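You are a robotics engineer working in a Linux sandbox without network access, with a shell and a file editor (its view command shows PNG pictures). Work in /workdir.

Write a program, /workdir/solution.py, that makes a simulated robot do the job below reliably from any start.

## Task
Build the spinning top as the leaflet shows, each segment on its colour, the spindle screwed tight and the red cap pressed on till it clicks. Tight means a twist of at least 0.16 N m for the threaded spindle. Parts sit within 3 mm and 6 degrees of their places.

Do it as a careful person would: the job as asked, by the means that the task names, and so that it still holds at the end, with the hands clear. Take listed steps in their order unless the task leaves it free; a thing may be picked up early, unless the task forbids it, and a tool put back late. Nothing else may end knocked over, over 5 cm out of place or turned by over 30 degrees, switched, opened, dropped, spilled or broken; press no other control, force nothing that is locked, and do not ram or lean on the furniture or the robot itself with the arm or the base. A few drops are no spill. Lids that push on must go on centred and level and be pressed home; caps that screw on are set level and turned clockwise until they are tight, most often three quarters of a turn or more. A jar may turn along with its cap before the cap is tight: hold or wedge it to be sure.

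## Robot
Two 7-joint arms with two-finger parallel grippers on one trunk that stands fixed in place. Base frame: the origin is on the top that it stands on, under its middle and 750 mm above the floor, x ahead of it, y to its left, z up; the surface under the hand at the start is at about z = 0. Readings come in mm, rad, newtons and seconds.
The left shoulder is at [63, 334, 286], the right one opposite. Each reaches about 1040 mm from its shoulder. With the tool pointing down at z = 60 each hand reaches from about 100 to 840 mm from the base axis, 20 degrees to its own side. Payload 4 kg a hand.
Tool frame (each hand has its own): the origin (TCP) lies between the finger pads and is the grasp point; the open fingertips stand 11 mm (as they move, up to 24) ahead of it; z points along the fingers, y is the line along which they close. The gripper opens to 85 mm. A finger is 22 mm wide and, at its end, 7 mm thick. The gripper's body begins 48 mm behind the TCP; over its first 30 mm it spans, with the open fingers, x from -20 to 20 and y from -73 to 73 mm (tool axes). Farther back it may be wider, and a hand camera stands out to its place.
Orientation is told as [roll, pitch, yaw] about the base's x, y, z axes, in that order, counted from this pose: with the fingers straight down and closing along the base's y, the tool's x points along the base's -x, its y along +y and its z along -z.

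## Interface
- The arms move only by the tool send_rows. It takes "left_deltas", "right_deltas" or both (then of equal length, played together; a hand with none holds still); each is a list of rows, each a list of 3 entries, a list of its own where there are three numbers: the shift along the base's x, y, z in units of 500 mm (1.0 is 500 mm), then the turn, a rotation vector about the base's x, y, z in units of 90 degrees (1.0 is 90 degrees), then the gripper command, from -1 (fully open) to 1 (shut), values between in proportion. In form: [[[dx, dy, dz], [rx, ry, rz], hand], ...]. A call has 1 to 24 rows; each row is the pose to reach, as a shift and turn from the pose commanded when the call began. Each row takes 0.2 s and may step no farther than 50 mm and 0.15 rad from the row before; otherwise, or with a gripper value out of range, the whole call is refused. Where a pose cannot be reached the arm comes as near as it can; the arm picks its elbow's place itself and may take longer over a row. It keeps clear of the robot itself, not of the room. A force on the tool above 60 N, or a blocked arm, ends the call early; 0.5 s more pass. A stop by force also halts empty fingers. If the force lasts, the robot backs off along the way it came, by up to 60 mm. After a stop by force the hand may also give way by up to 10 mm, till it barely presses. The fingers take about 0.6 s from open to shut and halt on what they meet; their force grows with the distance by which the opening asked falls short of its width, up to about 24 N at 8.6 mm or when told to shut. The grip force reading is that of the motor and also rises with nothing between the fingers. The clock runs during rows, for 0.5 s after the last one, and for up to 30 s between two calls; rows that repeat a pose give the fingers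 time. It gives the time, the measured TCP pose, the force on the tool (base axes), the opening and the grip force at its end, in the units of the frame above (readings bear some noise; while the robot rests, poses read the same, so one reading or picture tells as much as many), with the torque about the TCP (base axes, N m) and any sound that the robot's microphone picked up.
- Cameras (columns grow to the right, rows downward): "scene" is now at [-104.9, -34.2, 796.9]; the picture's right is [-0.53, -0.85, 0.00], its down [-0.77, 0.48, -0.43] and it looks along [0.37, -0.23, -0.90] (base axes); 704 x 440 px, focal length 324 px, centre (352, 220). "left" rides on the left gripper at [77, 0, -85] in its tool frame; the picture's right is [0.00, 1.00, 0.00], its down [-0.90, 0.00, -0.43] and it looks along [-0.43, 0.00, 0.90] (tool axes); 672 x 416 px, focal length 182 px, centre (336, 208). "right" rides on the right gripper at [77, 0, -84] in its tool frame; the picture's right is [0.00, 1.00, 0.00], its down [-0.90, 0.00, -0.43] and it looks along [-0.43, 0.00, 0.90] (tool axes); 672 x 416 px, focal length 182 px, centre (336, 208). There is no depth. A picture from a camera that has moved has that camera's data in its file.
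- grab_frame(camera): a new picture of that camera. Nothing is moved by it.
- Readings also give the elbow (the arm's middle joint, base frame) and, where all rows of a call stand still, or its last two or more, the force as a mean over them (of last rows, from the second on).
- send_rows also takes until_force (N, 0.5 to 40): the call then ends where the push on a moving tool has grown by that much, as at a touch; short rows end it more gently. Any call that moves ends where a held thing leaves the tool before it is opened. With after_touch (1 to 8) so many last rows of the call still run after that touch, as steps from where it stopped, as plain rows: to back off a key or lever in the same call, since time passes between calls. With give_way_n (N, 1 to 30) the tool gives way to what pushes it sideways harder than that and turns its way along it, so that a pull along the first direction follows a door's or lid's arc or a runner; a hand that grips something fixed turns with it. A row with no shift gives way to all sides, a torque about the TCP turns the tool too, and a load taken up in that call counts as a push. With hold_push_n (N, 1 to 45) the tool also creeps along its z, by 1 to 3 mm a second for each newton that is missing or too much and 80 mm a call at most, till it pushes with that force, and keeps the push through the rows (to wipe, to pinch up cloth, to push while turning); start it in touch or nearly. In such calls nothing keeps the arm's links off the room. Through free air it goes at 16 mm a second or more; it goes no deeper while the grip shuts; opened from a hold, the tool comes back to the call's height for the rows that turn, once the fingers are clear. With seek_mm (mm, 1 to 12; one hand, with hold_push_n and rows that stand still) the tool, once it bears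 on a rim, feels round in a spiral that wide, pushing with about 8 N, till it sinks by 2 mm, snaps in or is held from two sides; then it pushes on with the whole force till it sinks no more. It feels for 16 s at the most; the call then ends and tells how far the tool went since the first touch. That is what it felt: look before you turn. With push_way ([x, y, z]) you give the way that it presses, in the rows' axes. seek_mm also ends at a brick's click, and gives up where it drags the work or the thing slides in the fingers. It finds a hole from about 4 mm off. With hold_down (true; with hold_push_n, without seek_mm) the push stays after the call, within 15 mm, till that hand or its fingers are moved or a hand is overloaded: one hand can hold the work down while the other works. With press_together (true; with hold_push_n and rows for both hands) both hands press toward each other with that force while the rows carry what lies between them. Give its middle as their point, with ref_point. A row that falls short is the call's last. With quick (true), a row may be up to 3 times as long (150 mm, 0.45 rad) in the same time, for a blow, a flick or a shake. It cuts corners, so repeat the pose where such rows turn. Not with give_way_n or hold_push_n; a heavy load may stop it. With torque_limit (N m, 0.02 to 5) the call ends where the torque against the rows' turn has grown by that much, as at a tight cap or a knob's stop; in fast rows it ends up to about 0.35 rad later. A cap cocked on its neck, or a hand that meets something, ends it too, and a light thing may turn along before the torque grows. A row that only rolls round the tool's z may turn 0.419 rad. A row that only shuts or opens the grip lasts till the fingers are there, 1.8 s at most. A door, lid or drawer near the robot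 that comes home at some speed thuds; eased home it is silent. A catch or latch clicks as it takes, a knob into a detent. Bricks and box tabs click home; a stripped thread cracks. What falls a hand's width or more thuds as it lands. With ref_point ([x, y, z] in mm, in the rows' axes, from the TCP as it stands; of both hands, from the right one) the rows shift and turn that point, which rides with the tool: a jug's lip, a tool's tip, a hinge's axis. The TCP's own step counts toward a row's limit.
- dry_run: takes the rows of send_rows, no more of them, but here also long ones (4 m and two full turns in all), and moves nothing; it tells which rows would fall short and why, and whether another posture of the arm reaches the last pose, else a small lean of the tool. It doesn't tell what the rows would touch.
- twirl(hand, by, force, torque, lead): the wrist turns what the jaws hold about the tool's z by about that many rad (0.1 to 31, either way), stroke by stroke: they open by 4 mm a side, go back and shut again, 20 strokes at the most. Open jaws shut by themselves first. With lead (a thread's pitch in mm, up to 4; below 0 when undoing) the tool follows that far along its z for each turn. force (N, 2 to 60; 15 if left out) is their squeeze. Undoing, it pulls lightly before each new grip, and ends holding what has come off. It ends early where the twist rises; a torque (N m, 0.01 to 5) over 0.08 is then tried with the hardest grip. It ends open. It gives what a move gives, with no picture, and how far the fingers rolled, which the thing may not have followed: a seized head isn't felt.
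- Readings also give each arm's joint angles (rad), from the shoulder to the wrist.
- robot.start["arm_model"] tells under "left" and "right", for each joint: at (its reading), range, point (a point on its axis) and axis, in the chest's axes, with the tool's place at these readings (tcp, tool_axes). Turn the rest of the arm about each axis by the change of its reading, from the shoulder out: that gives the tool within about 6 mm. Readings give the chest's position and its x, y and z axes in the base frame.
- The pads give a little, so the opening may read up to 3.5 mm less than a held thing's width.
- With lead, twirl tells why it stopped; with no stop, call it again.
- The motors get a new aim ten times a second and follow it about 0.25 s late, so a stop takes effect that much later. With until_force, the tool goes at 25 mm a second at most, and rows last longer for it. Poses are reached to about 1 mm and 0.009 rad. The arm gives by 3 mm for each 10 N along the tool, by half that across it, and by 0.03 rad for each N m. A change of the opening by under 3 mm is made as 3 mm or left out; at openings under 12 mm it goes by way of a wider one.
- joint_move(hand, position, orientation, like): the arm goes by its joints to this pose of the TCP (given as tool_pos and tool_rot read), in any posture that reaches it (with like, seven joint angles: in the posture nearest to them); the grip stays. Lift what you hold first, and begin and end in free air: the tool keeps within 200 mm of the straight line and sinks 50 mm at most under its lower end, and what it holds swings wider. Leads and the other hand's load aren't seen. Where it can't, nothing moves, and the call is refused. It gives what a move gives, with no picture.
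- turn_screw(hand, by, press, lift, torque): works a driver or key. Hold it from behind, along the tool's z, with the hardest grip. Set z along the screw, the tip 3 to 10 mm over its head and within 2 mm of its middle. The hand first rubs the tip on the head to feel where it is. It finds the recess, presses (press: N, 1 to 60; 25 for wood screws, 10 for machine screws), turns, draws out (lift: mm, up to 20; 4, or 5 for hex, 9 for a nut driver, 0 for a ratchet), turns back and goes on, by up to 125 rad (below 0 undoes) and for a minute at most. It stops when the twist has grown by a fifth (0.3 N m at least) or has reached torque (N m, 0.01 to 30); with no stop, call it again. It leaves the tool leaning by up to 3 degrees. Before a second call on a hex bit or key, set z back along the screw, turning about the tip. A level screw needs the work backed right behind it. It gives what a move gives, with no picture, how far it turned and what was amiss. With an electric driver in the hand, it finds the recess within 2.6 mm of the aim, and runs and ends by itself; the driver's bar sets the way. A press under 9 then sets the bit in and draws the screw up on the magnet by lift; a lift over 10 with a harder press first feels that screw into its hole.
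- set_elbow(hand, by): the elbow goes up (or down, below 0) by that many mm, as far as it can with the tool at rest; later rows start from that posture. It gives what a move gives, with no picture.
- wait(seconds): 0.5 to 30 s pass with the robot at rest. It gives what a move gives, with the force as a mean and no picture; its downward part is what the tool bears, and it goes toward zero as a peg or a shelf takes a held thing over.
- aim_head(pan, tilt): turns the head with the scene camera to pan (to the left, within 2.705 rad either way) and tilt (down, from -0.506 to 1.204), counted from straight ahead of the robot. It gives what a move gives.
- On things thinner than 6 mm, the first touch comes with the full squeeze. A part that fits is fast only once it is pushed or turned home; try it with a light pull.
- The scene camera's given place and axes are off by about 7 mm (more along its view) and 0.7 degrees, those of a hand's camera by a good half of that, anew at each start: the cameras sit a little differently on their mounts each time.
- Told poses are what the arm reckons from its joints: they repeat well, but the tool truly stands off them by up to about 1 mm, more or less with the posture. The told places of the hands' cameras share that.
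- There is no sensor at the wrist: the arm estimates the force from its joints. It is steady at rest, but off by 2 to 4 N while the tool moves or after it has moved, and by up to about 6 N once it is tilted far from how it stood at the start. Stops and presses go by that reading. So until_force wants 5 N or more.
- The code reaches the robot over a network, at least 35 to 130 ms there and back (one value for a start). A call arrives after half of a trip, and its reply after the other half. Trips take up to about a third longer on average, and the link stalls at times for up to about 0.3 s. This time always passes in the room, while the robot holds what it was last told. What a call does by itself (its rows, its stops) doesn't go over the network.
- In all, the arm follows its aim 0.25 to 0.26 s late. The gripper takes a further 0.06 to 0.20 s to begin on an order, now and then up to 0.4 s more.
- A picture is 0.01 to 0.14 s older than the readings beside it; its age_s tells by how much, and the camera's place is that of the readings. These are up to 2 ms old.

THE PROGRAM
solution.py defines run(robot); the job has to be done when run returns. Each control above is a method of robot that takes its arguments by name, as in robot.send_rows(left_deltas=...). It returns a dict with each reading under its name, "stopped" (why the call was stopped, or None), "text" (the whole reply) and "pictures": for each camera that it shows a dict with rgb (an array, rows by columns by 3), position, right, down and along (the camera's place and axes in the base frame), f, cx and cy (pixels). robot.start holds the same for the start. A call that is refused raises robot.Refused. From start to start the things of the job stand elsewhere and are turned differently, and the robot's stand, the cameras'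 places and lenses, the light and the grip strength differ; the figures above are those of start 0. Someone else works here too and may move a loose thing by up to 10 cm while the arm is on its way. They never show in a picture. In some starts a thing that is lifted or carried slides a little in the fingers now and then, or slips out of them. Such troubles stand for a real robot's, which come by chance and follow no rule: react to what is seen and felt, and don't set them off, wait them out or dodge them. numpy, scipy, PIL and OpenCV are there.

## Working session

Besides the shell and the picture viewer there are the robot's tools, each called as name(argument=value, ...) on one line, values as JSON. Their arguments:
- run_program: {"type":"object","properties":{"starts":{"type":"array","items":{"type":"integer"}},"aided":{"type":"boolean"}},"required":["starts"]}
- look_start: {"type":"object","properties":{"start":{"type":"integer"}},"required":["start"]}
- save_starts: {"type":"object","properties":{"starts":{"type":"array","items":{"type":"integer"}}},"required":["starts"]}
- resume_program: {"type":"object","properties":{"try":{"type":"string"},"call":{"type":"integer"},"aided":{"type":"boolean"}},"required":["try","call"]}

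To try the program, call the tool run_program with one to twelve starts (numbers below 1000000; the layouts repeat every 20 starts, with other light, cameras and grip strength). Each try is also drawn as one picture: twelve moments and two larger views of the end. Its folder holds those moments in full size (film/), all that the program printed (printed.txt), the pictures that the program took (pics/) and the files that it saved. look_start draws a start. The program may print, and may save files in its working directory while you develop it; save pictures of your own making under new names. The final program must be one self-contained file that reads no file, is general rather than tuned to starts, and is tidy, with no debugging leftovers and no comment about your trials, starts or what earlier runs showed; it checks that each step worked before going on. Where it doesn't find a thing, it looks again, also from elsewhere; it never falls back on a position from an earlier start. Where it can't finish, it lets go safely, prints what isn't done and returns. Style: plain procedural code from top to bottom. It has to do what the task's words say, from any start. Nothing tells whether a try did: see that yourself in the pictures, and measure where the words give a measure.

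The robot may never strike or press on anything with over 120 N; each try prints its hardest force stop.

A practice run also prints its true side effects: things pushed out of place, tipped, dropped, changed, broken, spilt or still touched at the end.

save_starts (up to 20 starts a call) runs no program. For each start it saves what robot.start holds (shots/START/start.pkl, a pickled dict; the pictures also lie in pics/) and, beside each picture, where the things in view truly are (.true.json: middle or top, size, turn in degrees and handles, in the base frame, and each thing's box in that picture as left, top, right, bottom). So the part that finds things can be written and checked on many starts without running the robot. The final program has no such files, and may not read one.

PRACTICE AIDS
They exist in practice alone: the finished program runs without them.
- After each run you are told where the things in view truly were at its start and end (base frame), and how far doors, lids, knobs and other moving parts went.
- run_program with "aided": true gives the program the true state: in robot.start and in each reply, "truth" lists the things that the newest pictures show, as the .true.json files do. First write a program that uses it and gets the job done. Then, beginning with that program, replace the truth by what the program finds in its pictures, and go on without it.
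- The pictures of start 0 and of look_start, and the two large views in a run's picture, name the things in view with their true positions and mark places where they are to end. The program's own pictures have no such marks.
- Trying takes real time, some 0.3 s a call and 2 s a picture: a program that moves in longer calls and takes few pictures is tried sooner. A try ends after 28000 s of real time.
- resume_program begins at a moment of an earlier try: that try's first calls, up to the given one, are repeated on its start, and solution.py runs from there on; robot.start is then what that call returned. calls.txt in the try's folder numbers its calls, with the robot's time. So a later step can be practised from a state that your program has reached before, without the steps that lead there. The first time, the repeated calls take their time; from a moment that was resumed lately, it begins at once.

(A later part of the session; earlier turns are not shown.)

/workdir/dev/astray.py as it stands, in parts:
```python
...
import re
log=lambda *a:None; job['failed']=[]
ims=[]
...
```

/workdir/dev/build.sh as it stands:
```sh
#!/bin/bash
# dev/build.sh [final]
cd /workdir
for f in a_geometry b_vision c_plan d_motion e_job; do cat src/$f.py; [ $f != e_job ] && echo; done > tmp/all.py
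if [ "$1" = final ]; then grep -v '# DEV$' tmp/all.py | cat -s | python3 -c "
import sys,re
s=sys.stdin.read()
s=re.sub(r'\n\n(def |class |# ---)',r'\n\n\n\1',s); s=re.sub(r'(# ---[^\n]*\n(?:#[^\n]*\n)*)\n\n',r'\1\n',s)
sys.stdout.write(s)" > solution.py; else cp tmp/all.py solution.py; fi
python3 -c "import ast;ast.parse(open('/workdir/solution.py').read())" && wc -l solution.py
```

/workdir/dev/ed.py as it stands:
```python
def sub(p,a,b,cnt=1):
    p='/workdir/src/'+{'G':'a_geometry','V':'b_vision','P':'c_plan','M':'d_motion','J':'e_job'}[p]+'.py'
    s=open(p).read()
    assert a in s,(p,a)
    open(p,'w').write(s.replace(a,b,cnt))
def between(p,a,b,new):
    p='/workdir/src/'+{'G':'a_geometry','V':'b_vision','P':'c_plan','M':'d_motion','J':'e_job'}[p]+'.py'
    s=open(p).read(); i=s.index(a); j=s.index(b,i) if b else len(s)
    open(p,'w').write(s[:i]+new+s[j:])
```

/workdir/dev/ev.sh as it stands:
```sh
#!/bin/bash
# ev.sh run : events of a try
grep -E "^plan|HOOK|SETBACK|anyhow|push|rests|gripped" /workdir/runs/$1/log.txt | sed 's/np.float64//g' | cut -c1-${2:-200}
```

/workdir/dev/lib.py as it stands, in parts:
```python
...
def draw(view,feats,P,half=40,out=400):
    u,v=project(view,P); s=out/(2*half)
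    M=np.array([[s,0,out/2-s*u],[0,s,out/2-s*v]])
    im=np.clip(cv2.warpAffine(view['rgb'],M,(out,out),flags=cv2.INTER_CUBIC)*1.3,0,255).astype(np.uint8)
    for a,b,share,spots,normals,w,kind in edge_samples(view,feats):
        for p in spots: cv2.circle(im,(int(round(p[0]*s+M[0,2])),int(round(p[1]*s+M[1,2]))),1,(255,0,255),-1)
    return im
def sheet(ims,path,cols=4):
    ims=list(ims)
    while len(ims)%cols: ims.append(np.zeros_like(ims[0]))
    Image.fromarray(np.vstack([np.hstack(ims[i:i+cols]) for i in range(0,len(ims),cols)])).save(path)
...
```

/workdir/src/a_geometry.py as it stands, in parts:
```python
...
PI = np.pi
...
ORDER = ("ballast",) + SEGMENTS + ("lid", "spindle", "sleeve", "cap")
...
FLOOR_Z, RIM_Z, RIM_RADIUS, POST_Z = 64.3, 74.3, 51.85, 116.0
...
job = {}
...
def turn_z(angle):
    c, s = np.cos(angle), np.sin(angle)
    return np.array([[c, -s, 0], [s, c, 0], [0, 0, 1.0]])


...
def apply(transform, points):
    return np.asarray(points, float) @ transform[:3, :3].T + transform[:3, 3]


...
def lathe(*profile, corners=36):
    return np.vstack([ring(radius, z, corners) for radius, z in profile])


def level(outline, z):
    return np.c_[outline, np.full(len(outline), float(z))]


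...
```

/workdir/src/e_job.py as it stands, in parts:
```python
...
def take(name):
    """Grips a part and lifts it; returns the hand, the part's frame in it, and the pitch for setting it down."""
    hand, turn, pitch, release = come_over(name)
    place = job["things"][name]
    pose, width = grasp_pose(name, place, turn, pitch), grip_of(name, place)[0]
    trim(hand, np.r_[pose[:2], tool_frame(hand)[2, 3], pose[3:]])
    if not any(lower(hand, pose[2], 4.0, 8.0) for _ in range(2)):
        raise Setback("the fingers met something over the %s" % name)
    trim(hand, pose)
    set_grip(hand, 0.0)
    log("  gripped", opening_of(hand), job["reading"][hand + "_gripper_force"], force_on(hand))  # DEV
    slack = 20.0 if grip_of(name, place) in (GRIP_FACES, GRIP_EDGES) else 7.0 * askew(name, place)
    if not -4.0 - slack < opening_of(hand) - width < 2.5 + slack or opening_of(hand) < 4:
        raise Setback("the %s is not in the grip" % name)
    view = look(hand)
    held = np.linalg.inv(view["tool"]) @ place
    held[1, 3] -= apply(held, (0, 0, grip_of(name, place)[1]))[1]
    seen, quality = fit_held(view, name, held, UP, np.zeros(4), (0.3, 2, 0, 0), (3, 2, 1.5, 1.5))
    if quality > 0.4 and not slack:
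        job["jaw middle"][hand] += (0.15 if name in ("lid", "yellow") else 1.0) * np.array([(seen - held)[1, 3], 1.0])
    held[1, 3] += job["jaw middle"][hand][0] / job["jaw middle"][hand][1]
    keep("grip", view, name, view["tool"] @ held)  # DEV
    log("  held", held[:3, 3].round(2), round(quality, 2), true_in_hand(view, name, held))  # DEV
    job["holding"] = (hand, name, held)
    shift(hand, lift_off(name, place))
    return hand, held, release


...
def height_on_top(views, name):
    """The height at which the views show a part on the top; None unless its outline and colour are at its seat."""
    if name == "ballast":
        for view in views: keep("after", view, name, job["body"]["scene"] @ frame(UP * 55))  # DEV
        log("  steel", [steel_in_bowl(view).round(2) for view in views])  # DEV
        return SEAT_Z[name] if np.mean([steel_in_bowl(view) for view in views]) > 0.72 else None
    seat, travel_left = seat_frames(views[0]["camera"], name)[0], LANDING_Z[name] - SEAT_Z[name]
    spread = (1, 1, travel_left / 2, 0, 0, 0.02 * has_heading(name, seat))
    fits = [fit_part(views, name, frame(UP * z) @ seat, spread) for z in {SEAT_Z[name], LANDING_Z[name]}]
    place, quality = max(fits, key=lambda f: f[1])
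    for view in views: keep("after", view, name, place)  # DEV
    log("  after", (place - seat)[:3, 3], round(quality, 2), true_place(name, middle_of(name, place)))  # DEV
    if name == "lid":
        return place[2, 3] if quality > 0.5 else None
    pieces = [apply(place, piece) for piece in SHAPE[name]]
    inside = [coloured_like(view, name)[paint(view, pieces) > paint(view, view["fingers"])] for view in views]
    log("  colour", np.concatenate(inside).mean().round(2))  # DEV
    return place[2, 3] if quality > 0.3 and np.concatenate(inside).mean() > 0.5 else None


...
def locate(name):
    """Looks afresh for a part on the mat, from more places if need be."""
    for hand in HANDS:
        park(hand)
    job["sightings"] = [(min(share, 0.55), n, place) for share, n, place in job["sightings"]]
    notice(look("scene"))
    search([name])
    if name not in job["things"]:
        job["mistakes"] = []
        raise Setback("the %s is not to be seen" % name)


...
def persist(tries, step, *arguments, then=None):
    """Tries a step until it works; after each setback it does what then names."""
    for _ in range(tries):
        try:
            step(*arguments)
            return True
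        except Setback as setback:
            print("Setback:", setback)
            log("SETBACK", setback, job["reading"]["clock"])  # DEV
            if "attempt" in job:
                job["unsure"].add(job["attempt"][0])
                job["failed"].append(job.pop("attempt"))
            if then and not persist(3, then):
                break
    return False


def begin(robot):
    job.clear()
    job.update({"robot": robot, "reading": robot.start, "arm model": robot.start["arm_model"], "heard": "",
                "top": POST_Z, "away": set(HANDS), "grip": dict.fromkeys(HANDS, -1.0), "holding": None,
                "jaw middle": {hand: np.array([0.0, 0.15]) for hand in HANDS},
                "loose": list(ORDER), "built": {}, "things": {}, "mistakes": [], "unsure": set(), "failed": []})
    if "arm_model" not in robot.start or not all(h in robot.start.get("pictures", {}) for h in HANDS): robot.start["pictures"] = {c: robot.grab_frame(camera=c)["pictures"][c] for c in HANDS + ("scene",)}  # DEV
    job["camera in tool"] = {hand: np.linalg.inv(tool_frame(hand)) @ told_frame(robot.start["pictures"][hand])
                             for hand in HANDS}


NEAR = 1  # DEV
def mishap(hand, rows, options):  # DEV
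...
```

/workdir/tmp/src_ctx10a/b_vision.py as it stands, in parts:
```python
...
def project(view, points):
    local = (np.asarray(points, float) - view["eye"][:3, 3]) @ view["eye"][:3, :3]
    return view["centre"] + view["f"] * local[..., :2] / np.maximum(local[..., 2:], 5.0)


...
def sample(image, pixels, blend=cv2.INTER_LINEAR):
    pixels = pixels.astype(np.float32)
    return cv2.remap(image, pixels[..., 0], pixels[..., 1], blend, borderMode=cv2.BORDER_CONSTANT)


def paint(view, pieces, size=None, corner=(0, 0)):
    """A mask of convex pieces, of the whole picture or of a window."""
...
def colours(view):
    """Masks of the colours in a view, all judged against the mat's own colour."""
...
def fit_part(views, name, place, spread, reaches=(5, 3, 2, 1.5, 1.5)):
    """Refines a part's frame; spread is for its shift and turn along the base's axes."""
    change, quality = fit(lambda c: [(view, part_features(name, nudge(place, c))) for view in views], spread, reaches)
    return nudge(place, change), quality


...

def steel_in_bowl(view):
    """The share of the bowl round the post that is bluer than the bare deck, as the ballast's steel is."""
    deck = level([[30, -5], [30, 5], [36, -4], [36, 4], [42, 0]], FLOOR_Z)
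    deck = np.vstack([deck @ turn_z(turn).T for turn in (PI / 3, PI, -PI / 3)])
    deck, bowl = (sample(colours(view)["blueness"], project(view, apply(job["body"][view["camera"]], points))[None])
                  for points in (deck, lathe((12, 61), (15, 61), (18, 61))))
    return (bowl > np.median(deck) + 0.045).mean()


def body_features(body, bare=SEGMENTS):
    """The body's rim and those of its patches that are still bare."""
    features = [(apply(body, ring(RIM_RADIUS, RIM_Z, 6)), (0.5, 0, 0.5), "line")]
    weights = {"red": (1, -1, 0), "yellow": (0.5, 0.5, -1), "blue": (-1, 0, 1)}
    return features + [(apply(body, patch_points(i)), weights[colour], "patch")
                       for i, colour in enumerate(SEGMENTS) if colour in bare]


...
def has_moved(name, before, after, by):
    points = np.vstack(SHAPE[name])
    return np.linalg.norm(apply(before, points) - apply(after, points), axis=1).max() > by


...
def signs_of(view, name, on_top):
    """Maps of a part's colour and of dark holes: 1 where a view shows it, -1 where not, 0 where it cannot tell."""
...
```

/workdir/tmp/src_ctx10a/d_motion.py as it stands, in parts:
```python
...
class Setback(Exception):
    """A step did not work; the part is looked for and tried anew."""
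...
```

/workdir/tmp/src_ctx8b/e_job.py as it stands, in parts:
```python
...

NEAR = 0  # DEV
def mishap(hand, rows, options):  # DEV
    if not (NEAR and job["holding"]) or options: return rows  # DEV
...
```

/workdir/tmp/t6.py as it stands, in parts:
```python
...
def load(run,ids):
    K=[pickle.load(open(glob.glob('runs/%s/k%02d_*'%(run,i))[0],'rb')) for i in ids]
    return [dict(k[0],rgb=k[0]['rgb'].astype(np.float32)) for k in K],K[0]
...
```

```bash
cd /workdir && cat tmp/e1.py; grep -n "" runs/037_start2/calls.txt | sed -n '60,130p' | cut -c1-110; head -30 runs/037_start2/log.txt | cut -c1-200
```

```text
exec(open('/workdir/dev/ed.py').read())
# ---- geometry
sub('G','''def lies(place):''','''def set_down(name, place):
    """How a part comes to rest that is let go of in this frame just over the table."""
    upward = place[2, :3] if name in SEGMENTS else turn_y(lean_of(place))[2]
    rest = max(RESTS[name], key=lambda rest: resting(name, 0, 0, 0, rest)[2, :3] @ upward)
    yaw = bearing(place[:3, 2]) if rest[0] % 180 else bearing(place[:3, 1]) - PI / 2
    return resting(name, place[0, 3], place[1, 3], yaw, rest)


def askew(name, place):
    """Whether a part lies on or against something, and so otherwise than on the bare table."""
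    rest = set_down(name, place)
    return place[2, 3] - rest[2, 3] > 3.5 or abs(lean_of(place) - lean_of(rest)) > 0.15


def up_high(name, place):
    """Whether a part lies as high as the top."""
    return place is not None and middle_of(name, place)[2] > 55


def lies(place):''')
between('P','def set_down(name, place):','def on_table(','')
# ---- vision
open('/workdir/src/b_vision.py','a').write('''

def signs_of(view, name, on_top):
    """Maps of a part's colour and of dark holes: 1 where a view shows it, -1 where not, 0 where it cannot tell."""
    masks, blind = colours(view), []
    if "lid" not in job["loose"]:
        blind.append(lathe((13, 90), (13, job["top"])))
    elif name != "lid":
        blind.append(lathe((5, FLOOR_Z), (5, POST_Z)))
    if not on_top:
        blind.append(lathe((50, 55), (57, 70), (57, 88)))
    elif name in SEGMENTS:
        patch = patch_points(SEGMENTS.index(name))
        blind += [patch[:4], patch[[3, 4, 5, 0]]]
    if name in ("ballast", "lid"):
        shown = masks["plain"] & (abs(masks["blueness"] - (0.02 if name == "ballast" else -0.075)) < 0.055)
    else:
        shown = masks[COLOUR[name]] & (masks["strength"] > 0.6 * (name in ("sleeve", "cap")))
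    dark = cv2.morphologyEx(masks["light"], cv2.MORPH_BLACKHAT, np.ones((19, 19), np.uint8)) > 0.45
    clear = 1 - paint(view, view["fingers"] + [apply(job["body"][view["camera"]], piece) for piece in blind])
    return np.float32([np.where(shown, 1, dark - 1), 2 * dark - 1]) * clear


def find_anyhow(views, name, middle, reach):
    """The frame of a part that lies in any way near a point, or None: random frames climb to cover its colour."""
    pieces = [lathe((14.2, 20), (14.2, 36), corners=6)] if name == "lid" else SHAPE[name]
    pieces = [piece[::2] if len(piece) > 15 else piece for piece in pieces]
    origin, dice = frame(-np.vstack(pieces).mean(0)), np.random.default_rng(job["dice"].integers(1000))
    corners = [np.round(project(view, middle)).astype(int) - 130 for view in views]
    signs = [[cv2.warpAffine(sign, np.float32([[1, 0, -u], [0, 1, -v]]), (260, 260))
              for sign in signs_of(view, name, middle[2] > FLOOR_Z)] for view, (u, v) in zip(views, corners)]

    def cover(centred):
        place, total = centred @ origin, 0.0
        solids = [apply(place, piece) for piece in pieces]
        holes = [points for points, _, kind in part_features(name, place) if kind == "face"]
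        for view, (colour, dark), corner in zip(views, signs, corners):
            total += colour[paint(view, solids, colour.shape, corner).view(bool)].sum()
            total += 3 * dark[paint(view, holes, dark.shape, corner).view(bool)].sum()
        return total * (1 if lean_of(place) < 1.2 else 0 if name == "lid" else 0.95 if name in SEGMENTS else 1)

    steps = np.arange(-reach, reach + 1, 4.0)
    spots = middle + box(steps, steps, np.arange(-28, 29, 4.0))
    votes = sum(sample(cv2.GaussianBlur(colour, (0, 0), 6), project(view, spots)[None] - corner)[0]
                for view, (colour, _), corner in zip(views, signs, corners))
    starts = [frame(spots[i], Rotation.from_quat(dice.normal(size=4)).as_matrix())
              for i in dice.choice(np.argsort(votes)[-60:], 1000)]
    found = []
    for upward in (1,) if name == "lid" else (1, -1):
        ranked = [(cover(start), start) for start in starts if upward * start[2, 2] > 0]
        for count, step in ((24, 1.0), (12, 0.6), (6, 0.3), (4, 0.15)):
            ranked = sorted(ranked, key=lambda r: -r[0])[:count]
            for i in list(range(count)) * 60:
                moved = nudge(ranked[i][1], step * dice.normal(size=6) * (3, 3, 4, 0.25, 0.25, 0.25))
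                ranked[i] = max(ranked[i], (cover(moved), moved), key=lambda r: r[0])
        found += [(total, centred @ origin) for total, centred in ranked]
    area = sum(paint(view, [apply(found[0][1], piece) for piece in pieces]).sum() for view in views) + 1
    fits = [fit_part(views, name, place, (1.5, 1.5, 1.5, 0.08, 0.08, 0.08), (3, 2, 1.5, 1.5)) for _, place in found]
    scores = [total / area + quality for (total, _), (_, quality) in zip(found, fits)]
    job["astray log"] = sorted([(round(float(s), 2), round(float(q), 2), round(np.degrees(lean_of(p)))) for s, (p, q) in zip(scores, fits)], reverse=True)[::2]  # DEV
    job["astray place"] = fits[np.argmax(scores)][0]; log("  anyhow", name, job["astray log"], middle_of(name, job["astray place"]), true_place(name, middle_of(name, job["astray place"])))  # DEV
    return fits[np.argmax(scores)][0] if max(scores) > 1.0 else None
''')
sub('V','''np.random.default_rng(job["dice"].integers(1000))''','''np.random.default_rng(len(job["failed"]))''')
# ---- planning
between('P','def gap_to_cylinder(','def gap_to_robot(','''def gap_to_column(out, over):
    """Distance from a column, of points that lie so far out from its side and so far over its top."""
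    return np.hypot(np.maximum(out, 0), np.maximum(over, 0)) + np.minimum(np.maximum(out, over), 0)


def gap_to_cylinder(points, centre, radius, top):
    return gap_to_column(np.linalg.norm(points[..., :2] - centre[:2], axis=-1) - radius, points[..., 2] - top)


def footprint(name, place):
    """Upright cylinders (centre, radius, top) that hold a part."""
    if name in SEGMENTS and lean_of(place) < 0.1:
        return [(apply(place, (0, y, 0)), r, place[2, 3] + top)
                for y, r, top in ((-26, 16, 8), (0, 24, 8), (26, 16, 8), (0, 6, 21))]
    if name == "spindle" and 1.7 < lean_of(place) < 1.8:
        return [(apply(place, (0, 0, z)), r, top) for z, r, top in ((7, 16, 28), (30, 12, 16), (54, 12, 12))]
    pieces = [apply(place, piece) for piece in SHAPE[name]]
    return [(p.mean(0), np.linalg.norm((p - p.mean(0))[:, :2], axis=1).max(), p[:, 2].max()) for p in pieces]


def gaps_to_top(points, margin):
    """Distances of points from the stand and from what is built of the top, with a margin or closely."""
    body = job["body"]["scene"]
    local, z = (points - body[:3, 3]) @ body[:3, :3], points[..., 2]
    plate = abs(local[..., :2]).max(-1) - 60
    if margin:
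        return [np.maximum(plate, z - 13), gap_to_cylinder(points, body[:3, 3], 58, 88),
                gap_to_cylinder(points, body[:3, 3], 15, job["top"])]
    rim = (local @ turn_z(PI / 6) @ ring(1, 0, 6).T).max(-1) - RIM_RADIUS * np.cos(PI / 6)
    cylinders = [(body[:3, 3], 5, POST_Z)] + [c for name, place in job["built"].items() for c in footprint(name, place)]
    return [np.maximum(plate, z - 9), gap_to_column(rim - 3, z - FLOOR_Z), gap_to_column(abs(rim) - 3, z - RIM_Z)] + \\
        [gap_to_cylinder(points, *cylinder) for cylinder in cylinders]


def gap_to_room(points, skip=()):
    """Distance of points from the walls, the leaflet, the top on its stand and the loose parts.

    skip may name parts, the "body", or the "margin" that is kept round it.
    """
    _, front, right, left = job["mat"]
    gaps = [front - 20 - points[..., 0], left - 20 - points[..., 1],
            np.maximum(points[..., 1] - right, points[..., 2] - 220)]
    x, y, yaw = job["leaflet"]
    local = (points - (x, y, 0)) @ turn_z(yaw)
    slope = np.arctan2(LEAFLET_HEIGHT, LEAFLET_DEPTH)
    face = local[..., 2] * np.cos(slope) - (local[..., 0] + LEAFLET_DEPTH / 2) * np.sin(slope)
    gaps.append(np.max([face, abs(local[..., 1]) - LEAFLET_WIDTH / 2, local[..., 2] - LEAFLET_HEIGHT,
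                        -local[..., 0] - LEAFLET_DEPTH / 2], axis=0) - 10)
    cylinders = [c for name, place in job["things"].items() if name not in skip for c in footprint(name, place)]
    gaps += [gap_to_cylinder(points, centre, radius + 4, top) for centre, radius, top in cylinders]
    if "body" not in skip:
        gaps += gaps_to_top(points, "margin" not in skip)
    return np.min(gaps, axis=0)


''')
sub('P','''        depth = min((point[2] - floor - 11 * abs(np.sin(pitch))) / np.cos(pitch), 16.0)
''','''        depth = min((point[2] - floor - 11 * abs(np.sin(pitch))) / np.cos(pitch), 6.0 if askew(name, place) else 16.0)
''')
sub('P','''    return [0.0] if has_heading(name, place) else HEADINGS[:12]''','''    return [0.0] if abs(place[2, 2]) < 0.95 else HEADINGS[:12]''')
sub('P','''        return [(turn, 0.0, None) for turn in exact] + \\''','''        return [(turn, 0.0, None) for turn in exact if not askew(name, place)] + \\''')
sub('P','''def grasp_options(name, place, onward=False):''','''def failures(name, hand, heading):
    """How often a hand has failed at a part with about this heading."""
    return sum(n == name and h == hand and abs(wrap(t - heading)) < 0.6 for n, h, t in job["failed"])


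def grasp_options(name, place, onward=False):''')
sub('P','''    options = []
    for hand in job["hands"]:
        costs = column_costs(hand, poses, grip_of(name, place)[0] + SPARE, (name,))''','''    options, skip = [], (name, "margin") if askew(name, place) else (name,)
    for hand in job["hands"]:
        costs = column_costs(hand, poses, grip_of(name, place)[0] + SPARE, skip)''')
sub('P','''                cost += sum(n == name and h == hand and abs(wrap(t - pose[3])) < 0.6 for n, h, t in job["failed"]) * 2
                options.append((cost, hand, turn, pitch, release))''','''                options.append((cost + 2 * failures(name, hand, pose[3]), hand, turn, pitch, release))''')
sub('P','''def grasp_plans(name, place):''','''def lift_off(name, place):
    """The shift that takes a gripped part clear of the top and its stand."""
    spoke = (middle_of(name, place) - job["body"]["scene"][:3, 3]) * (1, 1, 0)
    if up_high(name, place):
        return UP * round(job["top"] + 10 - apply(place, np.vstack(SHAPE[name]))[:, 2].min())
    return UP * 30 + spoke * (20 / np.linalg.norm(spoke) if np.linalg.norm(spoke) < 100 else 0)


def grasp_plans(name, place):''')
sub('P','''        held = np.linalg.inv(pose_frame(pose)) @ place
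        if release is None or spare_places(hand, name, held, raised(pose, 40), release, width):''','''        held, lifted = np.linalg.inv(pose_frame(pose)) @ place, pose + np.r_[lift_off(name, place), 0, 0]
        if release is None or spare_places(hand, name, held, lifted, release, width):''')
open('/workdir/src/c_plan.py','a').write('''

def push_plans(name, place):
    """Ways to push a part to freer mat with the shut fingers, as (cost, hand, first pose, shift), the best first."""
    points, middle, skip = apply(place, np.vstack(SHAPE[name])), middle_of(name, place) * (1, 1, 0), (name, "margin")
    plans = []
    for way in HEADINGS:
        along = turn_z(way)[:, 0]
        track = points + np.array([0, 15, 35, 70])[:, None, None] * along
        room = np.minimum(gap_to_room(track + 9 * UP, skip), gap_to_robot(track, MAST) - 30).min(1)
        if room.min() < min(room[0], 0) - 4:
            continue
        tips = middle + along * (((points - middle) @ along).min() - 14)
        poses = np.array([np.r_[tips + UP * (z + 11 * abs(np.sin(pitch))), heading, pitch] for z in (3, 12)
                          for heading in (way - PI / 2, way + PI / 2) for pitch in np.radians((0, -20, 20, -40, 40))])
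        poses[:, :3] -= [fingertip(0) * pose_frame(pose)[:3, 2] for pose in poses]
        for hand in job["hands"]:
            costs = np.max([column_costs(hand, poses + np.r_[along * d, 0, 0], 0, skip) for d in (0, 25, 50, 77)], axis=0)
            costs += poses[:, 2] / 10 + poses[:, 4] ** 2 + 4 * np.clip(1 - room[-1] / 60, 0, 2)
            plans += [(cost + 2 * failures(name, hand, pose[3]), hand, pose, along * 77)
                      for cost, pose in zip(costs, poses) if np.isfinite(cost)]
    return sorted(plans, key=lambda plan: plan[0])
''')
# ---- job
sub('J','(58 if "lid" in (n, name) else 26)','(58 if "lid" in (n, name) else 20)')
sub('J','''def well_known(name):''','''def measured(name):
    return any(share >= 1 and n == name for share, n, _ in job["sightings"])


def doubt(name):
    """Notes that a part may lie anyhow; a place at which it was only sighted is taken for a mistake."""
    if not measured(name):
        job["mistakes"].append((name, middle_of(name, job["things"][name])))
    job["unsure"].add(name)
    record(name, None)


def well_known(name):''')
sub('J','''    """A resting part's frame from close views; habit favours the way in which it was thought to rest."""''','''    """A part's frame on the mat from close views; habit favours the way in which it was thought to rest."""''')
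sub('J','''        fits += [(score, place)] * int(quality > 0.45)''','''        fits += [(score, place, quality)] * int(quality > 0.45)''')
sub('J','''for q, p in sorted(fits, key=lambda f: -f[0])[:2]]''','''for q, p, _ in sorted(fits, key=lambda f: -f[0])[:2]]''')
sub('J','''    _, place = max(fits, key=lambda f: f[0], default=(0.0, None))
''','''    _, place, quality = max(fits, key=lambda f: f[0], default=(0.0, None, 0.0))
''')
between('J','''    if place is None:
        if not any(share >= 1''','''        for view in views:
            notice(view)
        raise''','''    free = find_anyhow(views, name, np.r_[middle_of(name, expected)[:2], 28], 36) if quality < 0.62 and views[1:] else None
    if free is not None and askew(name, free):
        record(name, free)
        return free
    if place is None and free is not None:
        place = set_down(name, free)
    if place is None:
        doubt(name)
''')
sub('J','''def come_over(name):''','''def push_clear(name):
    """Pushes a part that cannot be gripped where it lies to freer mat."""
    place = job["things"][name]
    for _, hand, pose, by in push_plans(name, place)[:12]:
        park(other(hand))
        set_grip(hand, 0.0)
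        if travel(hand, raised(pose, 70), then=[pose]):
            job["attempt"] = (name, hand, pose[3])
            log("  push", name, hand, pose, by)  # DEV
            if any(lower(hand, pose[2], 4.0, 8.0) for _ in range(2)):
                shift(hand, by, 4.0, until_force=10.0)
                log("  pushed", pose_now(hand) - pose, force_on(hand))  # DEV
                shift(hand, -0.1 * by)
                record(name, set_down(name, frame(tool_frame(hand)[:3, 3] - pose[:3]) @ place))
            return


def come_over(name):''')
sub('J','''        else:
            raise Setback("no way to the %s was found" % name)
''','''        else:
            if measured(name) and not up_high(name, place):
                push_clear(name)
            elif name in job["unsure"]:
                doubt(name)
            job["unsure"].add(name)
            raise Setback("no way to grip the %s was found" % name)
''')
sub('J','''        job["attempt"] = (name, hand, pose[3])
        view = look(hand)
''','''        job["attempt"] = (name, hand, pose[3])
        if askew(name, place):
            return hand, turn, pitch, release
        view = look(hand)
''')
sub('J','''    slack = 20.0 if grip_of(name, place) in (GRIP_FACES, GRIP_EDGES) else 0.0
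''','''    slack = 20.0 if grip_of(name, place) in (GRIP_FACES, GRIP_EDGES) else 7.0 * askew(name, place)
''')
sub('J','''    job["holding"] = (hand, name, held)
    shift(hand, UP * 30)
''','''    job["holding"] = (hand, name, held)
    shift(hand, lift_off(name, place))
''')
between('J','def find_on_top(name):','def locate(name):','''def find_on_top(name):
    """Looks whether a part is on the top; returns the hand that looked and, if it is in its seat, the part's height."""
    record(name, None)
    for hand in handiest(job["body"]["scene"]):
        views = views_round(hand, job["body"][hand], job["top"] + 44)
        if views:
            z = height_on_top(views, name)
            stray = find_anyhow(views, name, apply(job["body"][hand], UP * 98), 60) if z is None and views[1:] else None
            if up_high(name, stray):
                record(name, stray)
            return hand, z
    return None, None


''')
sub('J','''    locate(name)
    for _ in range(6):
        if name in job["unsure"]:
            inspect(name)
''','''    if not up_high(name, job["things"].get(name)):
        locate(name)
    for _ in range(6):
        if name in job["unsure"] and not up_high(name, job["things"][name]):
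            inspect(name)
''')
sub('J','''    hand, z = find_on_top(name) if name in job["unsure"] and name not in job["things"] else (None, None)
''','''    on_mat = name in job["things"] and not up_high(name, job["things"][name])
    hand, z = find_on_top(name) if name in job["unsure"] and not on_mat else (None, None)
''')
sub('J','''    job["loose"].remove(name)
''','''    job["loose"].remove(name)
    job["built"][name] = frame(UP * z) @ seat_frames("scene", name)[0]
''')
sub('J','''"loose": list(ORDER), "things": {},''','''"loose": list(ORDER), "built": {}, "things": {},''')
60:60 109.0 s grab_frame
61:61 110.1 s send_rows
62:62 110.2 s dry_run
63:63 113.0 s send_rows
64:64 115.6 s send_rows
65:65 115.7 s dry_run
66:66 119.1 s send_rows
67:67 120.3 s send_rows
68:68 121.5 s send_rows
69:69 121.6 s dry_run
70:70 124.6 s send_rows
71:71 127.2 s send_rows
72:72 130.3 s joint_move
73:73 130.4 s grab_frame
74:74 131.3 s send_rows
75:75 131.4 s dry_run
76:76 134.5 s send_rows
77:77 137.3 s send_rows
78:78 139.4 s set_elbow
79:79 139.6 s grab_frame
80:80 139.7 s dry_run
81:81 142.7 s send_rows
82:82 145.5 s send_rows
83:83 145.6 s grab_frame
84:84 145.7 s dry_run
85:85 148.3 s send_rows
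86:86 150.3 s set_elbow
87:87 152.9 s send_rows
88:88 153.0 s grab_frame
89:89 155.3 s dry_run
90:90 158.5 s send_rows
91:91 161.5 s send_rows
92:92 164.5 s send_rows
93:93 164.6 s grab_frame
94:94 165.1 s dry_run
95:95 167.9 s send_rows
96:96 168.0 s grab_frame
97:97 168.5 s grab_frame
98:98 169.0 s dry_run
99:99 171.8 s send_rows
100:100 171.9 s dry_run
101:101 175.0 s send_rows
102:102 175.1 s grab_frame
103:103 175.5 s grab_frame
104:104 176.0 s dry_run
105:105 179.0 s send_rows
106:106 179.2 s dry_run
107:107 181.6 s send_rows
108:108 184.0 s send_rows
109:109 184.1 s grab_frame
110:110 184.5 s grab_frame
111:111 185.1 s dry_run
112:112 187.5 s send_rows
113:113 189.9 s send_rows
114:114 190.0 s dry_run
115:115 192.7 s send_rows
116:116 195.2 s send_rows
117:117 195.2 s grab_frame
118:118 195.8 s grab_frame
119:119 196.3 s dry_run
120:120 198.9 s send_rows
121:121 201.3 s send_rows
122:122 201.4 s dry_run
123:123 204.0 s send_rows
124:124 204.1 s grab_frame
125:125 204.5 s grab_frame
126:126 205.1 s dry_run
127:127 207.7 s send_rows
128:128 207.8 s dry_run
129:129 209.8 s send_rows
130:130 209.9 s grab_frame
calibrated left [ 1.47 -3.13  1.03] [ 0.03 -0.06 -0.06] [293.07  10.     0.02] -89.85 0.97 55.2
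calibrated right [-2.71  1.29 -0.07] [-0.25 -0.2  -0.07] [292.71  10.01  -0.  ] -90.01 0.91 88.9
search ('ballast', 'red', 'yellow', 'blue', 'lid', 'spindle', 'sleeve', 'cap') {'lid': [340.0, -145.0], 'blue': [66.0, 121.0], 'yellow': [184.0, 345.0], 'sleeve': [284.0, 113.0], 'spindle': [77.0, -10
search ['ballast'] {'lid': [340.0, -145.0], 'blue': [67.0, 120.0], 'yellow': [184.0, 346.0], 'red': [417.0, 283.0], 'spindle': [77.0, -109.0], 'sleeve': [284.0, 113.0], 'cap': [372.0, -342.0], 'ballas
plan ballast left 15 0 fit [386.55, 184.98, 34.4, 0.21, 0.0]
  measure ballast 1 [([386.22, 184.83, 0.0], -3, 0, 1.13), ([386.2, 184.83, 0.0], 0, 0, 1.1)] 103.2 ('TRUE', [387.0, 185.0, 13.0], -157.0, 0)
  closer [-0.01  0.04] 0.85 ('TRUE', [387.0, 185.0, 13.0], -157.0, 0)
  gripped 18.7 40.8 [ 1.6 -0.6  1.1]
  held [ 0.27  0.05 34.3 ] 0.7 ('TRUE', [-0.8, 0.5, 0.0], 0, -154.1)
  HOOK ballast 0.0
SETBACK the ballast slipped out of the fingers 120.3
  away [array([292.9 ,  10.3 , 164.1 ,  -4.18,  -0.  ])] 120.3
  rests [('t weight', [300.0, 31.0, 75.0], -10.0, 99)]
  steel [np.float64(0.09), np.float64(0.3), np.float64(0.16)]
  anyhow ballast [(0.64, 0.34, 94), (0.54, 0.24, 79), (0.54, 0.24, 77), (0.51, 0.21, 76)] [286.58  27.26  76.67] ('TRUE', [300.0, 31.0, 75.0], -10.0, 99)
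  no travel left [300.   501.7  379.6   -2.52  -0.  ] [151.27 651.97 270.     4.44   0.  ] [  63.64 -108.7 ]
  no travel left [299.9  501.8  379.5   -2.52  -0.  ] [ 20.48   6.75 270.     1.44   0.  ] [ 63.54 -18.81]
  no travel right [ 270.6  -536.7   379.9    -3.92    0.  ] [ 20.48  -6.75 270.     4.84   0.  ] [148.82 -27.95]
  no travel left [299.3  501.1  379.8   -2.53  -0.  ] [-74.33 634.07 270.     5.14   0.  ] [ 64.16 -88.23]
search ['ballast'] {'lid': [340.0, -145.0], 'blue': [67.0, 120.0], 'yellow': [185.0, 346.0], 'sleeve': [285.0, 113.0], 'red': [419.0, 283.0], 'spindle': [77.0, -108.0], 'cap': [372.0, -342.0], 'ballas
  measure ballast 3 [] 243.8 ('TRUE', [300.0, 31.0, 75.0], -10.0, 99)
  anyhow ballast [(0.38, 0.35, 81), (0.35, 0.29, 129), (0.34, 0.28, 128), (0.3, 0.33, 52)] [23.65 24.29 18.26] ('TRUE', [300.0, 31.0, 75.0], -10.0, 99)
SETBACK the ballast is not where it was seen 243.8
  away [array([88.7 , -6.5 , 99.4 , -3.67,  0.  ])] 243.8
  rests [('t weight', [300.0, 31.0, 75.0], -10.0, 99)]
  steel [np.float64(0.08), np.float64(0.29), np.float64(0.15)]
  anyhow ballast [(0.57, 0.25, 75), (0.57, 0.25, 74), (0.53, 0.21, 77), (0.52, 0.2, 76)] [294.89  32.64  76.95] ('TRUE', [300.0, 31.0, 75.0], -10.0, 99)
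  no travel left [300.1  500.9  379.3   -2.52  -0.01] [151.27 651.97 270.     4.44   0.  ] [  63.87 -108.7 ]
  no travel left [300.1  501.   379.3   -2.52  -0.01] [ 20.48   6.75 270.     1.44   0.  ] [ 63.77 -27.95]
  no travel right [ 270.   -536.9   380.4    -3.91   -0.01] [ 20.48  -6.75 270.     4.84   0.  ] [149.29 -27.95]
```

```bash
cd /workdir && python3 - <<'E'
exec(open('/workdir/dev/ed.py').read())
sub('J','''        job["mistakes"] = []
        raise Setback("the %s is not to be seen" % name)''','''        job["mistakes"] = []
        job["unsure"].add(name)
        raise Setback("the %s is not to be seen" % name)''')
between('V','def steel_in_bowl(view):','def body_features(','''def blueness_at(view, points):
    """How blue a view shows points of the body."""
    return sample(colours(view)["blueness"], project(view, apply(job["body"][view["camera"]], points))[None])


def deck_blueness(view):
    deck = level([[30, -5], [30, 5], [36, -4], [36, 4], [42, 0]], FLOOR_Z)
    return np.median(blueness_at(view, np.vstack([deck @ turn_z(turn).T for turn in (PI / 3, PI, -PI / 3)])))


def steel_in_bowl(view):
    """The share of the bowl round the post that is bluer than the bare deck, as the ballast's steel is."""
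    return (blueness_at(view, lathe((12, 61), (15, 61), (18, 61))) > deck_blueness(view) + 0.045).mean()


''')
sub('V','''    if name in ("ballast", "lid"):
        shown = masks["plain"] & (abs(masks["blueness"] - (0.02 if name == "ballast" else -0.075)) < 0.055)
''','''    if name == "ballast":
        least = deck_blueness(view) + 0.025 if on_top else -0.035
        shown = masks["plain"] & (least < masks["blueness"]) & (masks["blueness"] < 0.075)
    elif name == "lid":
        shown = masks["plain"] & (abs(masks["blueness"] + 0.075) < 0.055)
''')
sub('V','''    for upward in (1,) if name == "lid" else (1, -1):''','''    for upward in (1,) if name in ("lid", "sleeve") else (1, -1):''')
between('V','''    area = sum(paint(view, [apply(found[0][1]''','''    job["astray log"]''','''    solids = [apply(max(found, key=lambda f: f[0])[1], piece) for piece in pieces]
    inside = np.concatenate([colour[paint(view, solids, colour.shape, corner).view(bool)]
                             for view, (colour, _), corner in zip(views, signs, corners)])
    area = max(np.count_nonzero(inside), 0.4 * len(inside), 1)
    fits = [fit_part(views, name, place, (1.5, 1.5, 1.5, 0.08, 0.08, 0.08), (3, 2, 1.5, 1.5)) for _, place in found]
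    missed = [place for n, place in job["missed"] if n == name]
    scores = [total / area + quality - 0.1 * sum(not has_moved(name, before, place, 10) for before in missed)
              for (total, _), (place, quality) in zip(found, fits)]
''')
sub('J','''        raise Setback("the %s is not in the grip" % name)''','''        job["missed"].append((name, place))
        raise Setback("the %s is not in the grip" % name)''')
sub('J','''"mistakes": [], "unsure": set(), "failed": []})''','''"unsure": set(),
                "mistakes": [], "missed": [], "failed": []})''')
sub('J','NEAR = 1  # DEV','NEAR = 0  # DEV\nSTOP = 4  # DEV')
sub('J','''            log("SETBACK", setback, job["reading"]["clock"])  # DEV
''','''            log("SETBACK", setback, job["reading"]["clock"])  # DEV
            job["setbacks"] = job.get("setbacks", 0) + 1  # DEV
            if job["setbacks"] == STOP: raise KeyboardInterrupt  # DEV
''')
E
sed -i "s/job\['failed'\]=\[\]/job['failed']=[]; job['missed']=[]/" dev/astray.py
dev/build.sh; (python3 dev/astray.py '028_*' 'stray(left|right)44' 2 | cut -c1-170; python3 dev/astray.py '037_start5' sleeve_inspect 3 | cut -c1-170)
```

```text
2077 solution.py
028_start0 blue_strayleft44 1.58 err [-1.4  0.3  0.1] tilt 11/0 [(1.58, 0.68, 11), (1.53, 0.64, 9), (1.5, 0.66, 174), (1.47, 0.65, 173)] 1.7s
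028_start0 blue_strayright44 1.57 err [-0.9  0.3  0.3] tilt 6/0 [(1.57, 0.71, 6), (1.54, 0.68, 7), (1.51, 0.69, 175), (1.48, 0.69, 176)] 1.7s
028_start1 ballast_strayleft44 1.29 err [-1.6 -0.6  1.6] tilt 144/142 [(1.29, 0.46, 144), (1.26, 0.43, 142), (1.08, 0.25, 46), (1.04, 0.2, 45)] 2.3s
028_start1 ballast_strayright44 1.25 err [-3.1  4.2  8.7] tilt 133/142 [(1.25, 0.4, 133), (1.18, 0.35, 22), (1.17, 0.34, 19), (1.17, 0.32, 139)] 2.5s
028_start10 cap_strayleft44 1.86 err [-1.  -0.3 -0.3] tilt 176/180 [(1.86, 0.73, 176), (1.84, 0.72, 176), (1.81, 0.69, 175), (1.76, 0.67, 177)] 1.9s
028_start10 cap_strayright44 1.92 err [ 0.5 -0.5 -2.2] tilt 171/180 [(1.92, 0.77, 171), (1.88, 0.72, 170), (1.84, 0.68, 164), (1.82, 0.65, 165)] 2.2s
028_start2 ballast_strayleft44 1.64 err [ 0.  -0.1  0.7] tilt 22/22 [(1.64, 0.62, 22), (1.63, 0.62, 22), (1.42, 0.52, 164), (1.35, 0.44, 169)] 3.0s
028_start2 ballast_strayright44 1.78 err [0.1 0.2 0.3] tilt 23/22 [(1.78, 0.73, 23), (1.77, 0.71, 23), (1.38, 0.47, 170), (1.36, 0.44, 169)] 3.0s
028_start4 ballast_strayleft44 1.38 err [-0.2 -0.2 -0. ] tilt 145/147 [(1.38, 0.64, 145), (1.38, 0.63, 143), (1.15, 0.48, 50), (1.12, 0.45, 50)] 2.7s
028_start4 ballast_strayright44 1.33 err [-0.3 -0.5  0.2] tilt 143/147 [(1.33, 0.64, 143), (1.33, 0.63, 143), (0.91, 0.38, 54), (0.86, 0.33, 48)] 2.8s
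028_start6 lid_strayleft44 1.42 err [-0.1  0.5  1.1] tilt 49/48 [(1.42, 0.72, 49), (1.27, 0.57, 52)] 1.3s
028_start6 lid_strayright44 1.25 err [-1.7  0.6  3.2] tilt 53/48 [(1.25, 0.61, 53), (1.22, 0.59, 54)] 1.3s
028_start7 yellow_strayleft44 1.83 err [ 0.1 -1.   0.1] tilt 5/0 [(1.83, 0.89, 5), (1.83, 0.88, 2), (1.68, 0.78, 177), (1.57, 0.68, 171)] 2.0s
028_start7 yellow_strayright44 1.77 err [0.1 0.4 0.4] tilt 1/0 [(1.77, 0.84, 1), (1.71, 0.79, 6), (1.65, 0.76, 179), (1.62, 0.74, 177)] 2.0s
037_start5 sleeve_inspect 1.38 err [0.6 1.8 1.1] tilt 2/0 [(1.38, 0.59, 2), (1.35, 0.57, 2)] 0.9s
037_start5 sleeve_inspect 1.33 err [ 0.8  1.4 -0.3] tilt 2/0 [(1.33, 0.53, 2), (1.3, 0.51, 2)] 0.9s
037_start5 sleeve_inspect 1.33 err [ 0.8  1.2 -0.3] tilt 2/0 [(1.33, 0.54, 2), (1.33, 0.52, 4)] 0.9s
```

resume_program(try="037_start2", call=73, aided=true)

```text
start 2: the program ran to its end; ended at 671 s after 400 calls; force stops 0; side effects: none; picture: runs/040_start2/film.png
truly, at the start (base frame, mm): ballast weight middle [387.0, 185.0, 13.0], turned -157.0 degrees; colour segment middle [422.0, 286.0, 10.0], turned 49.0 degrees; colour segment middle [185.0, 346.0, 10.0], turned -138.0 degrees; colour segment middle [62.0, 122.0, 10.0], turned -140.0 degrees; dome lid middle [338.0, -146.0, 18.0], turned -53.0 degrees; grip sleeve middle [284.0, 114.0, 19.0], turned 17.0 degrees; threaded spindle middle [106.0, -106.0, 10.0], turned 26.0 degrees; end cap middle [366.0, -344.0, 11.0], turned 107.0 degrees; spinning top body middle [293.0, 10.0, 62.0], turned -90.0 degrees; leaflet middle [537.0, -25.0, 133.0], turned -90.0 degrees
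truly, at the end (base frame, mm): ballast weight middle [300.0, 31.0, 75.0], turned -10.0 degrees; colour segment middle [422.0, 286.0, 10.0], turned 49.0 degrees; colour segment middle [185.0, 346.0, 10.0], turned -138.0 degrees; colour segment middle [62.0, 122.0, 10.0], turned -140.0 degrees; dome lid middle [338.0, -146.0, 18.0], turned -53.0 degrees; grip sleeve middle [284.0, 114.0, 19.0], turned 17.0 degrees; threaded spindle middle [106.0, -106.0, 10.0], turned 26.0 degrees; end cap middle [366.0, -344.0, 11.0], turned 107.0 degrees; spinning top body middle [293.0, 10.0, 62.0], turned -90.0 degrees; wafer cone middle [387.0, -732.0, 49.0], turned -90.0 degrees; wafer rim middle [277.0, -715.0, 9.0], turned -98.0 degrees; wafer cone middle [387.0, -800.0, 49.0], turned -90.0 degrees; leaflet middle [537.0, -25.0, 133.0], turned -90.0 degrees
Setback: the ballast is not to be seen
Setback: the ballast is not where it was seen
Setback: the ballast is not to be seen
Setback: the ballast is not where it was seen
```

```bash
cd /workdir && ls runs/040_start2 | grep pkl | tr '\n' ' '; dev/ev.sh 040_start2 220; cat > tmp/t.py <<'E'
exec(open('/workdir/dev/lib.py').read())
fs=sorted(glob.glob('runs/040_start2/k*after.pkl'))[:3]
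ims=[]
for f in fs:
    v,n,p,b=pickle.load(open(f,'rb')); v['rgb']=v['rgb'].astype(np.float32); job.update(b); job['loose']=list(ORDER)
    c=np.array([300,31,75.]); ims.append(draw(v,[],c,60,400))
    s=signs_of(v,'ballast',True)[0]; print(deck_blueness(v))
    v2=dict(v); v2['rgb']=np.dstack([(s+1)*90]*3).astype(np.float32); ims.append(draw(v2,[],c,60,400))
    v2['rgb']=np.dstack([(colours(v)['blueness']+0.15)*800]*3).astype(np.float32); ims.append(draw(v2,[],c,60,400))
sheet(ims,'tmp/a.png',3)
E
python3 tmp/t.py
```

```text
k01_ballast_after.pkl k02_ballast_after.pkl k03_ballast_after.pkl k04_ballast_inspect.pkl k05_ballast_inspect.pkl k06_ballast_inspect.pkl k07_ballast_after.pkl k08_ballast_after.pkl k09_ballast_after.pkl k10_ballast_after.pkl k11_ballast_after.pkl k12_ballast_after.pkl k13_ballast_inspect.pkl k14_ballast_inspect.pkl k15_ballast_inspect.pkl SETBACK the ballast is not to be seen 332.0
  rests [('t weight', [300.0, 31.0, 75.0], -10.0, 99)]
  anyhow ballast [(0.88, 0.3, 93), (0.88, 0.3, 93), (0.86, 0.27, 92), (0.81, 0.23, 92)] [286.58  27.62  76.79] ('TRUE', [300.0, 31.0, 75.0], -10.0, 99)
  anyhow ballast [(0.35, 0.26, 116), (0.31, 0.33, 52), (0.29, 0.22, 125), (0.21, 0.2, 131)] [ 24.7  -39.14  35.1 ] ('TRUE', [300.0, 31.0, 75.0], -10.0, 99)
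SETBACK the ballast is not where it was seen 447.5
  rests [('t weight', [300.0, 31.0, 75.0], -10.0, 99)]
  anyhow ballast [(0.91, 0.35, 95), (0.83, 0.27, 100), (0.81, 0.26, 95), (0.8, 0.24, 92)] [299.31  33.98  77.61] ('TRUE', [300.0, 31.0, 75.0], -10.0, 99)
SETBACK the ballast is not to be seen 558.7
  rests [('t weight', [300.0, 31.0, 75.0], -10.0, 99)]
  anyhow ballast [(0.96, 0.37, 101), (0.94, 0.35, 100), (0.88, 0.3, 100), (0.87, 0.27, 94)] [297.47  32.61  76.83] ('TRUE', [300.0, 31.0, 75.0], -10.0, 99)
  anyhow ballast [(0.52, 0.36, 129), (0.49, 0.31, 130), (0.44, 0.28, 129), (0.29, 0.23, 56)] [41.51 16.7  30.68] ('TRUE', [300.0, 31.0, 75.0], -10.0, 99)
SETBACK the ballast is not where it was seen 671.2
-0.06729258
-0.061134614
-0.07129511
```

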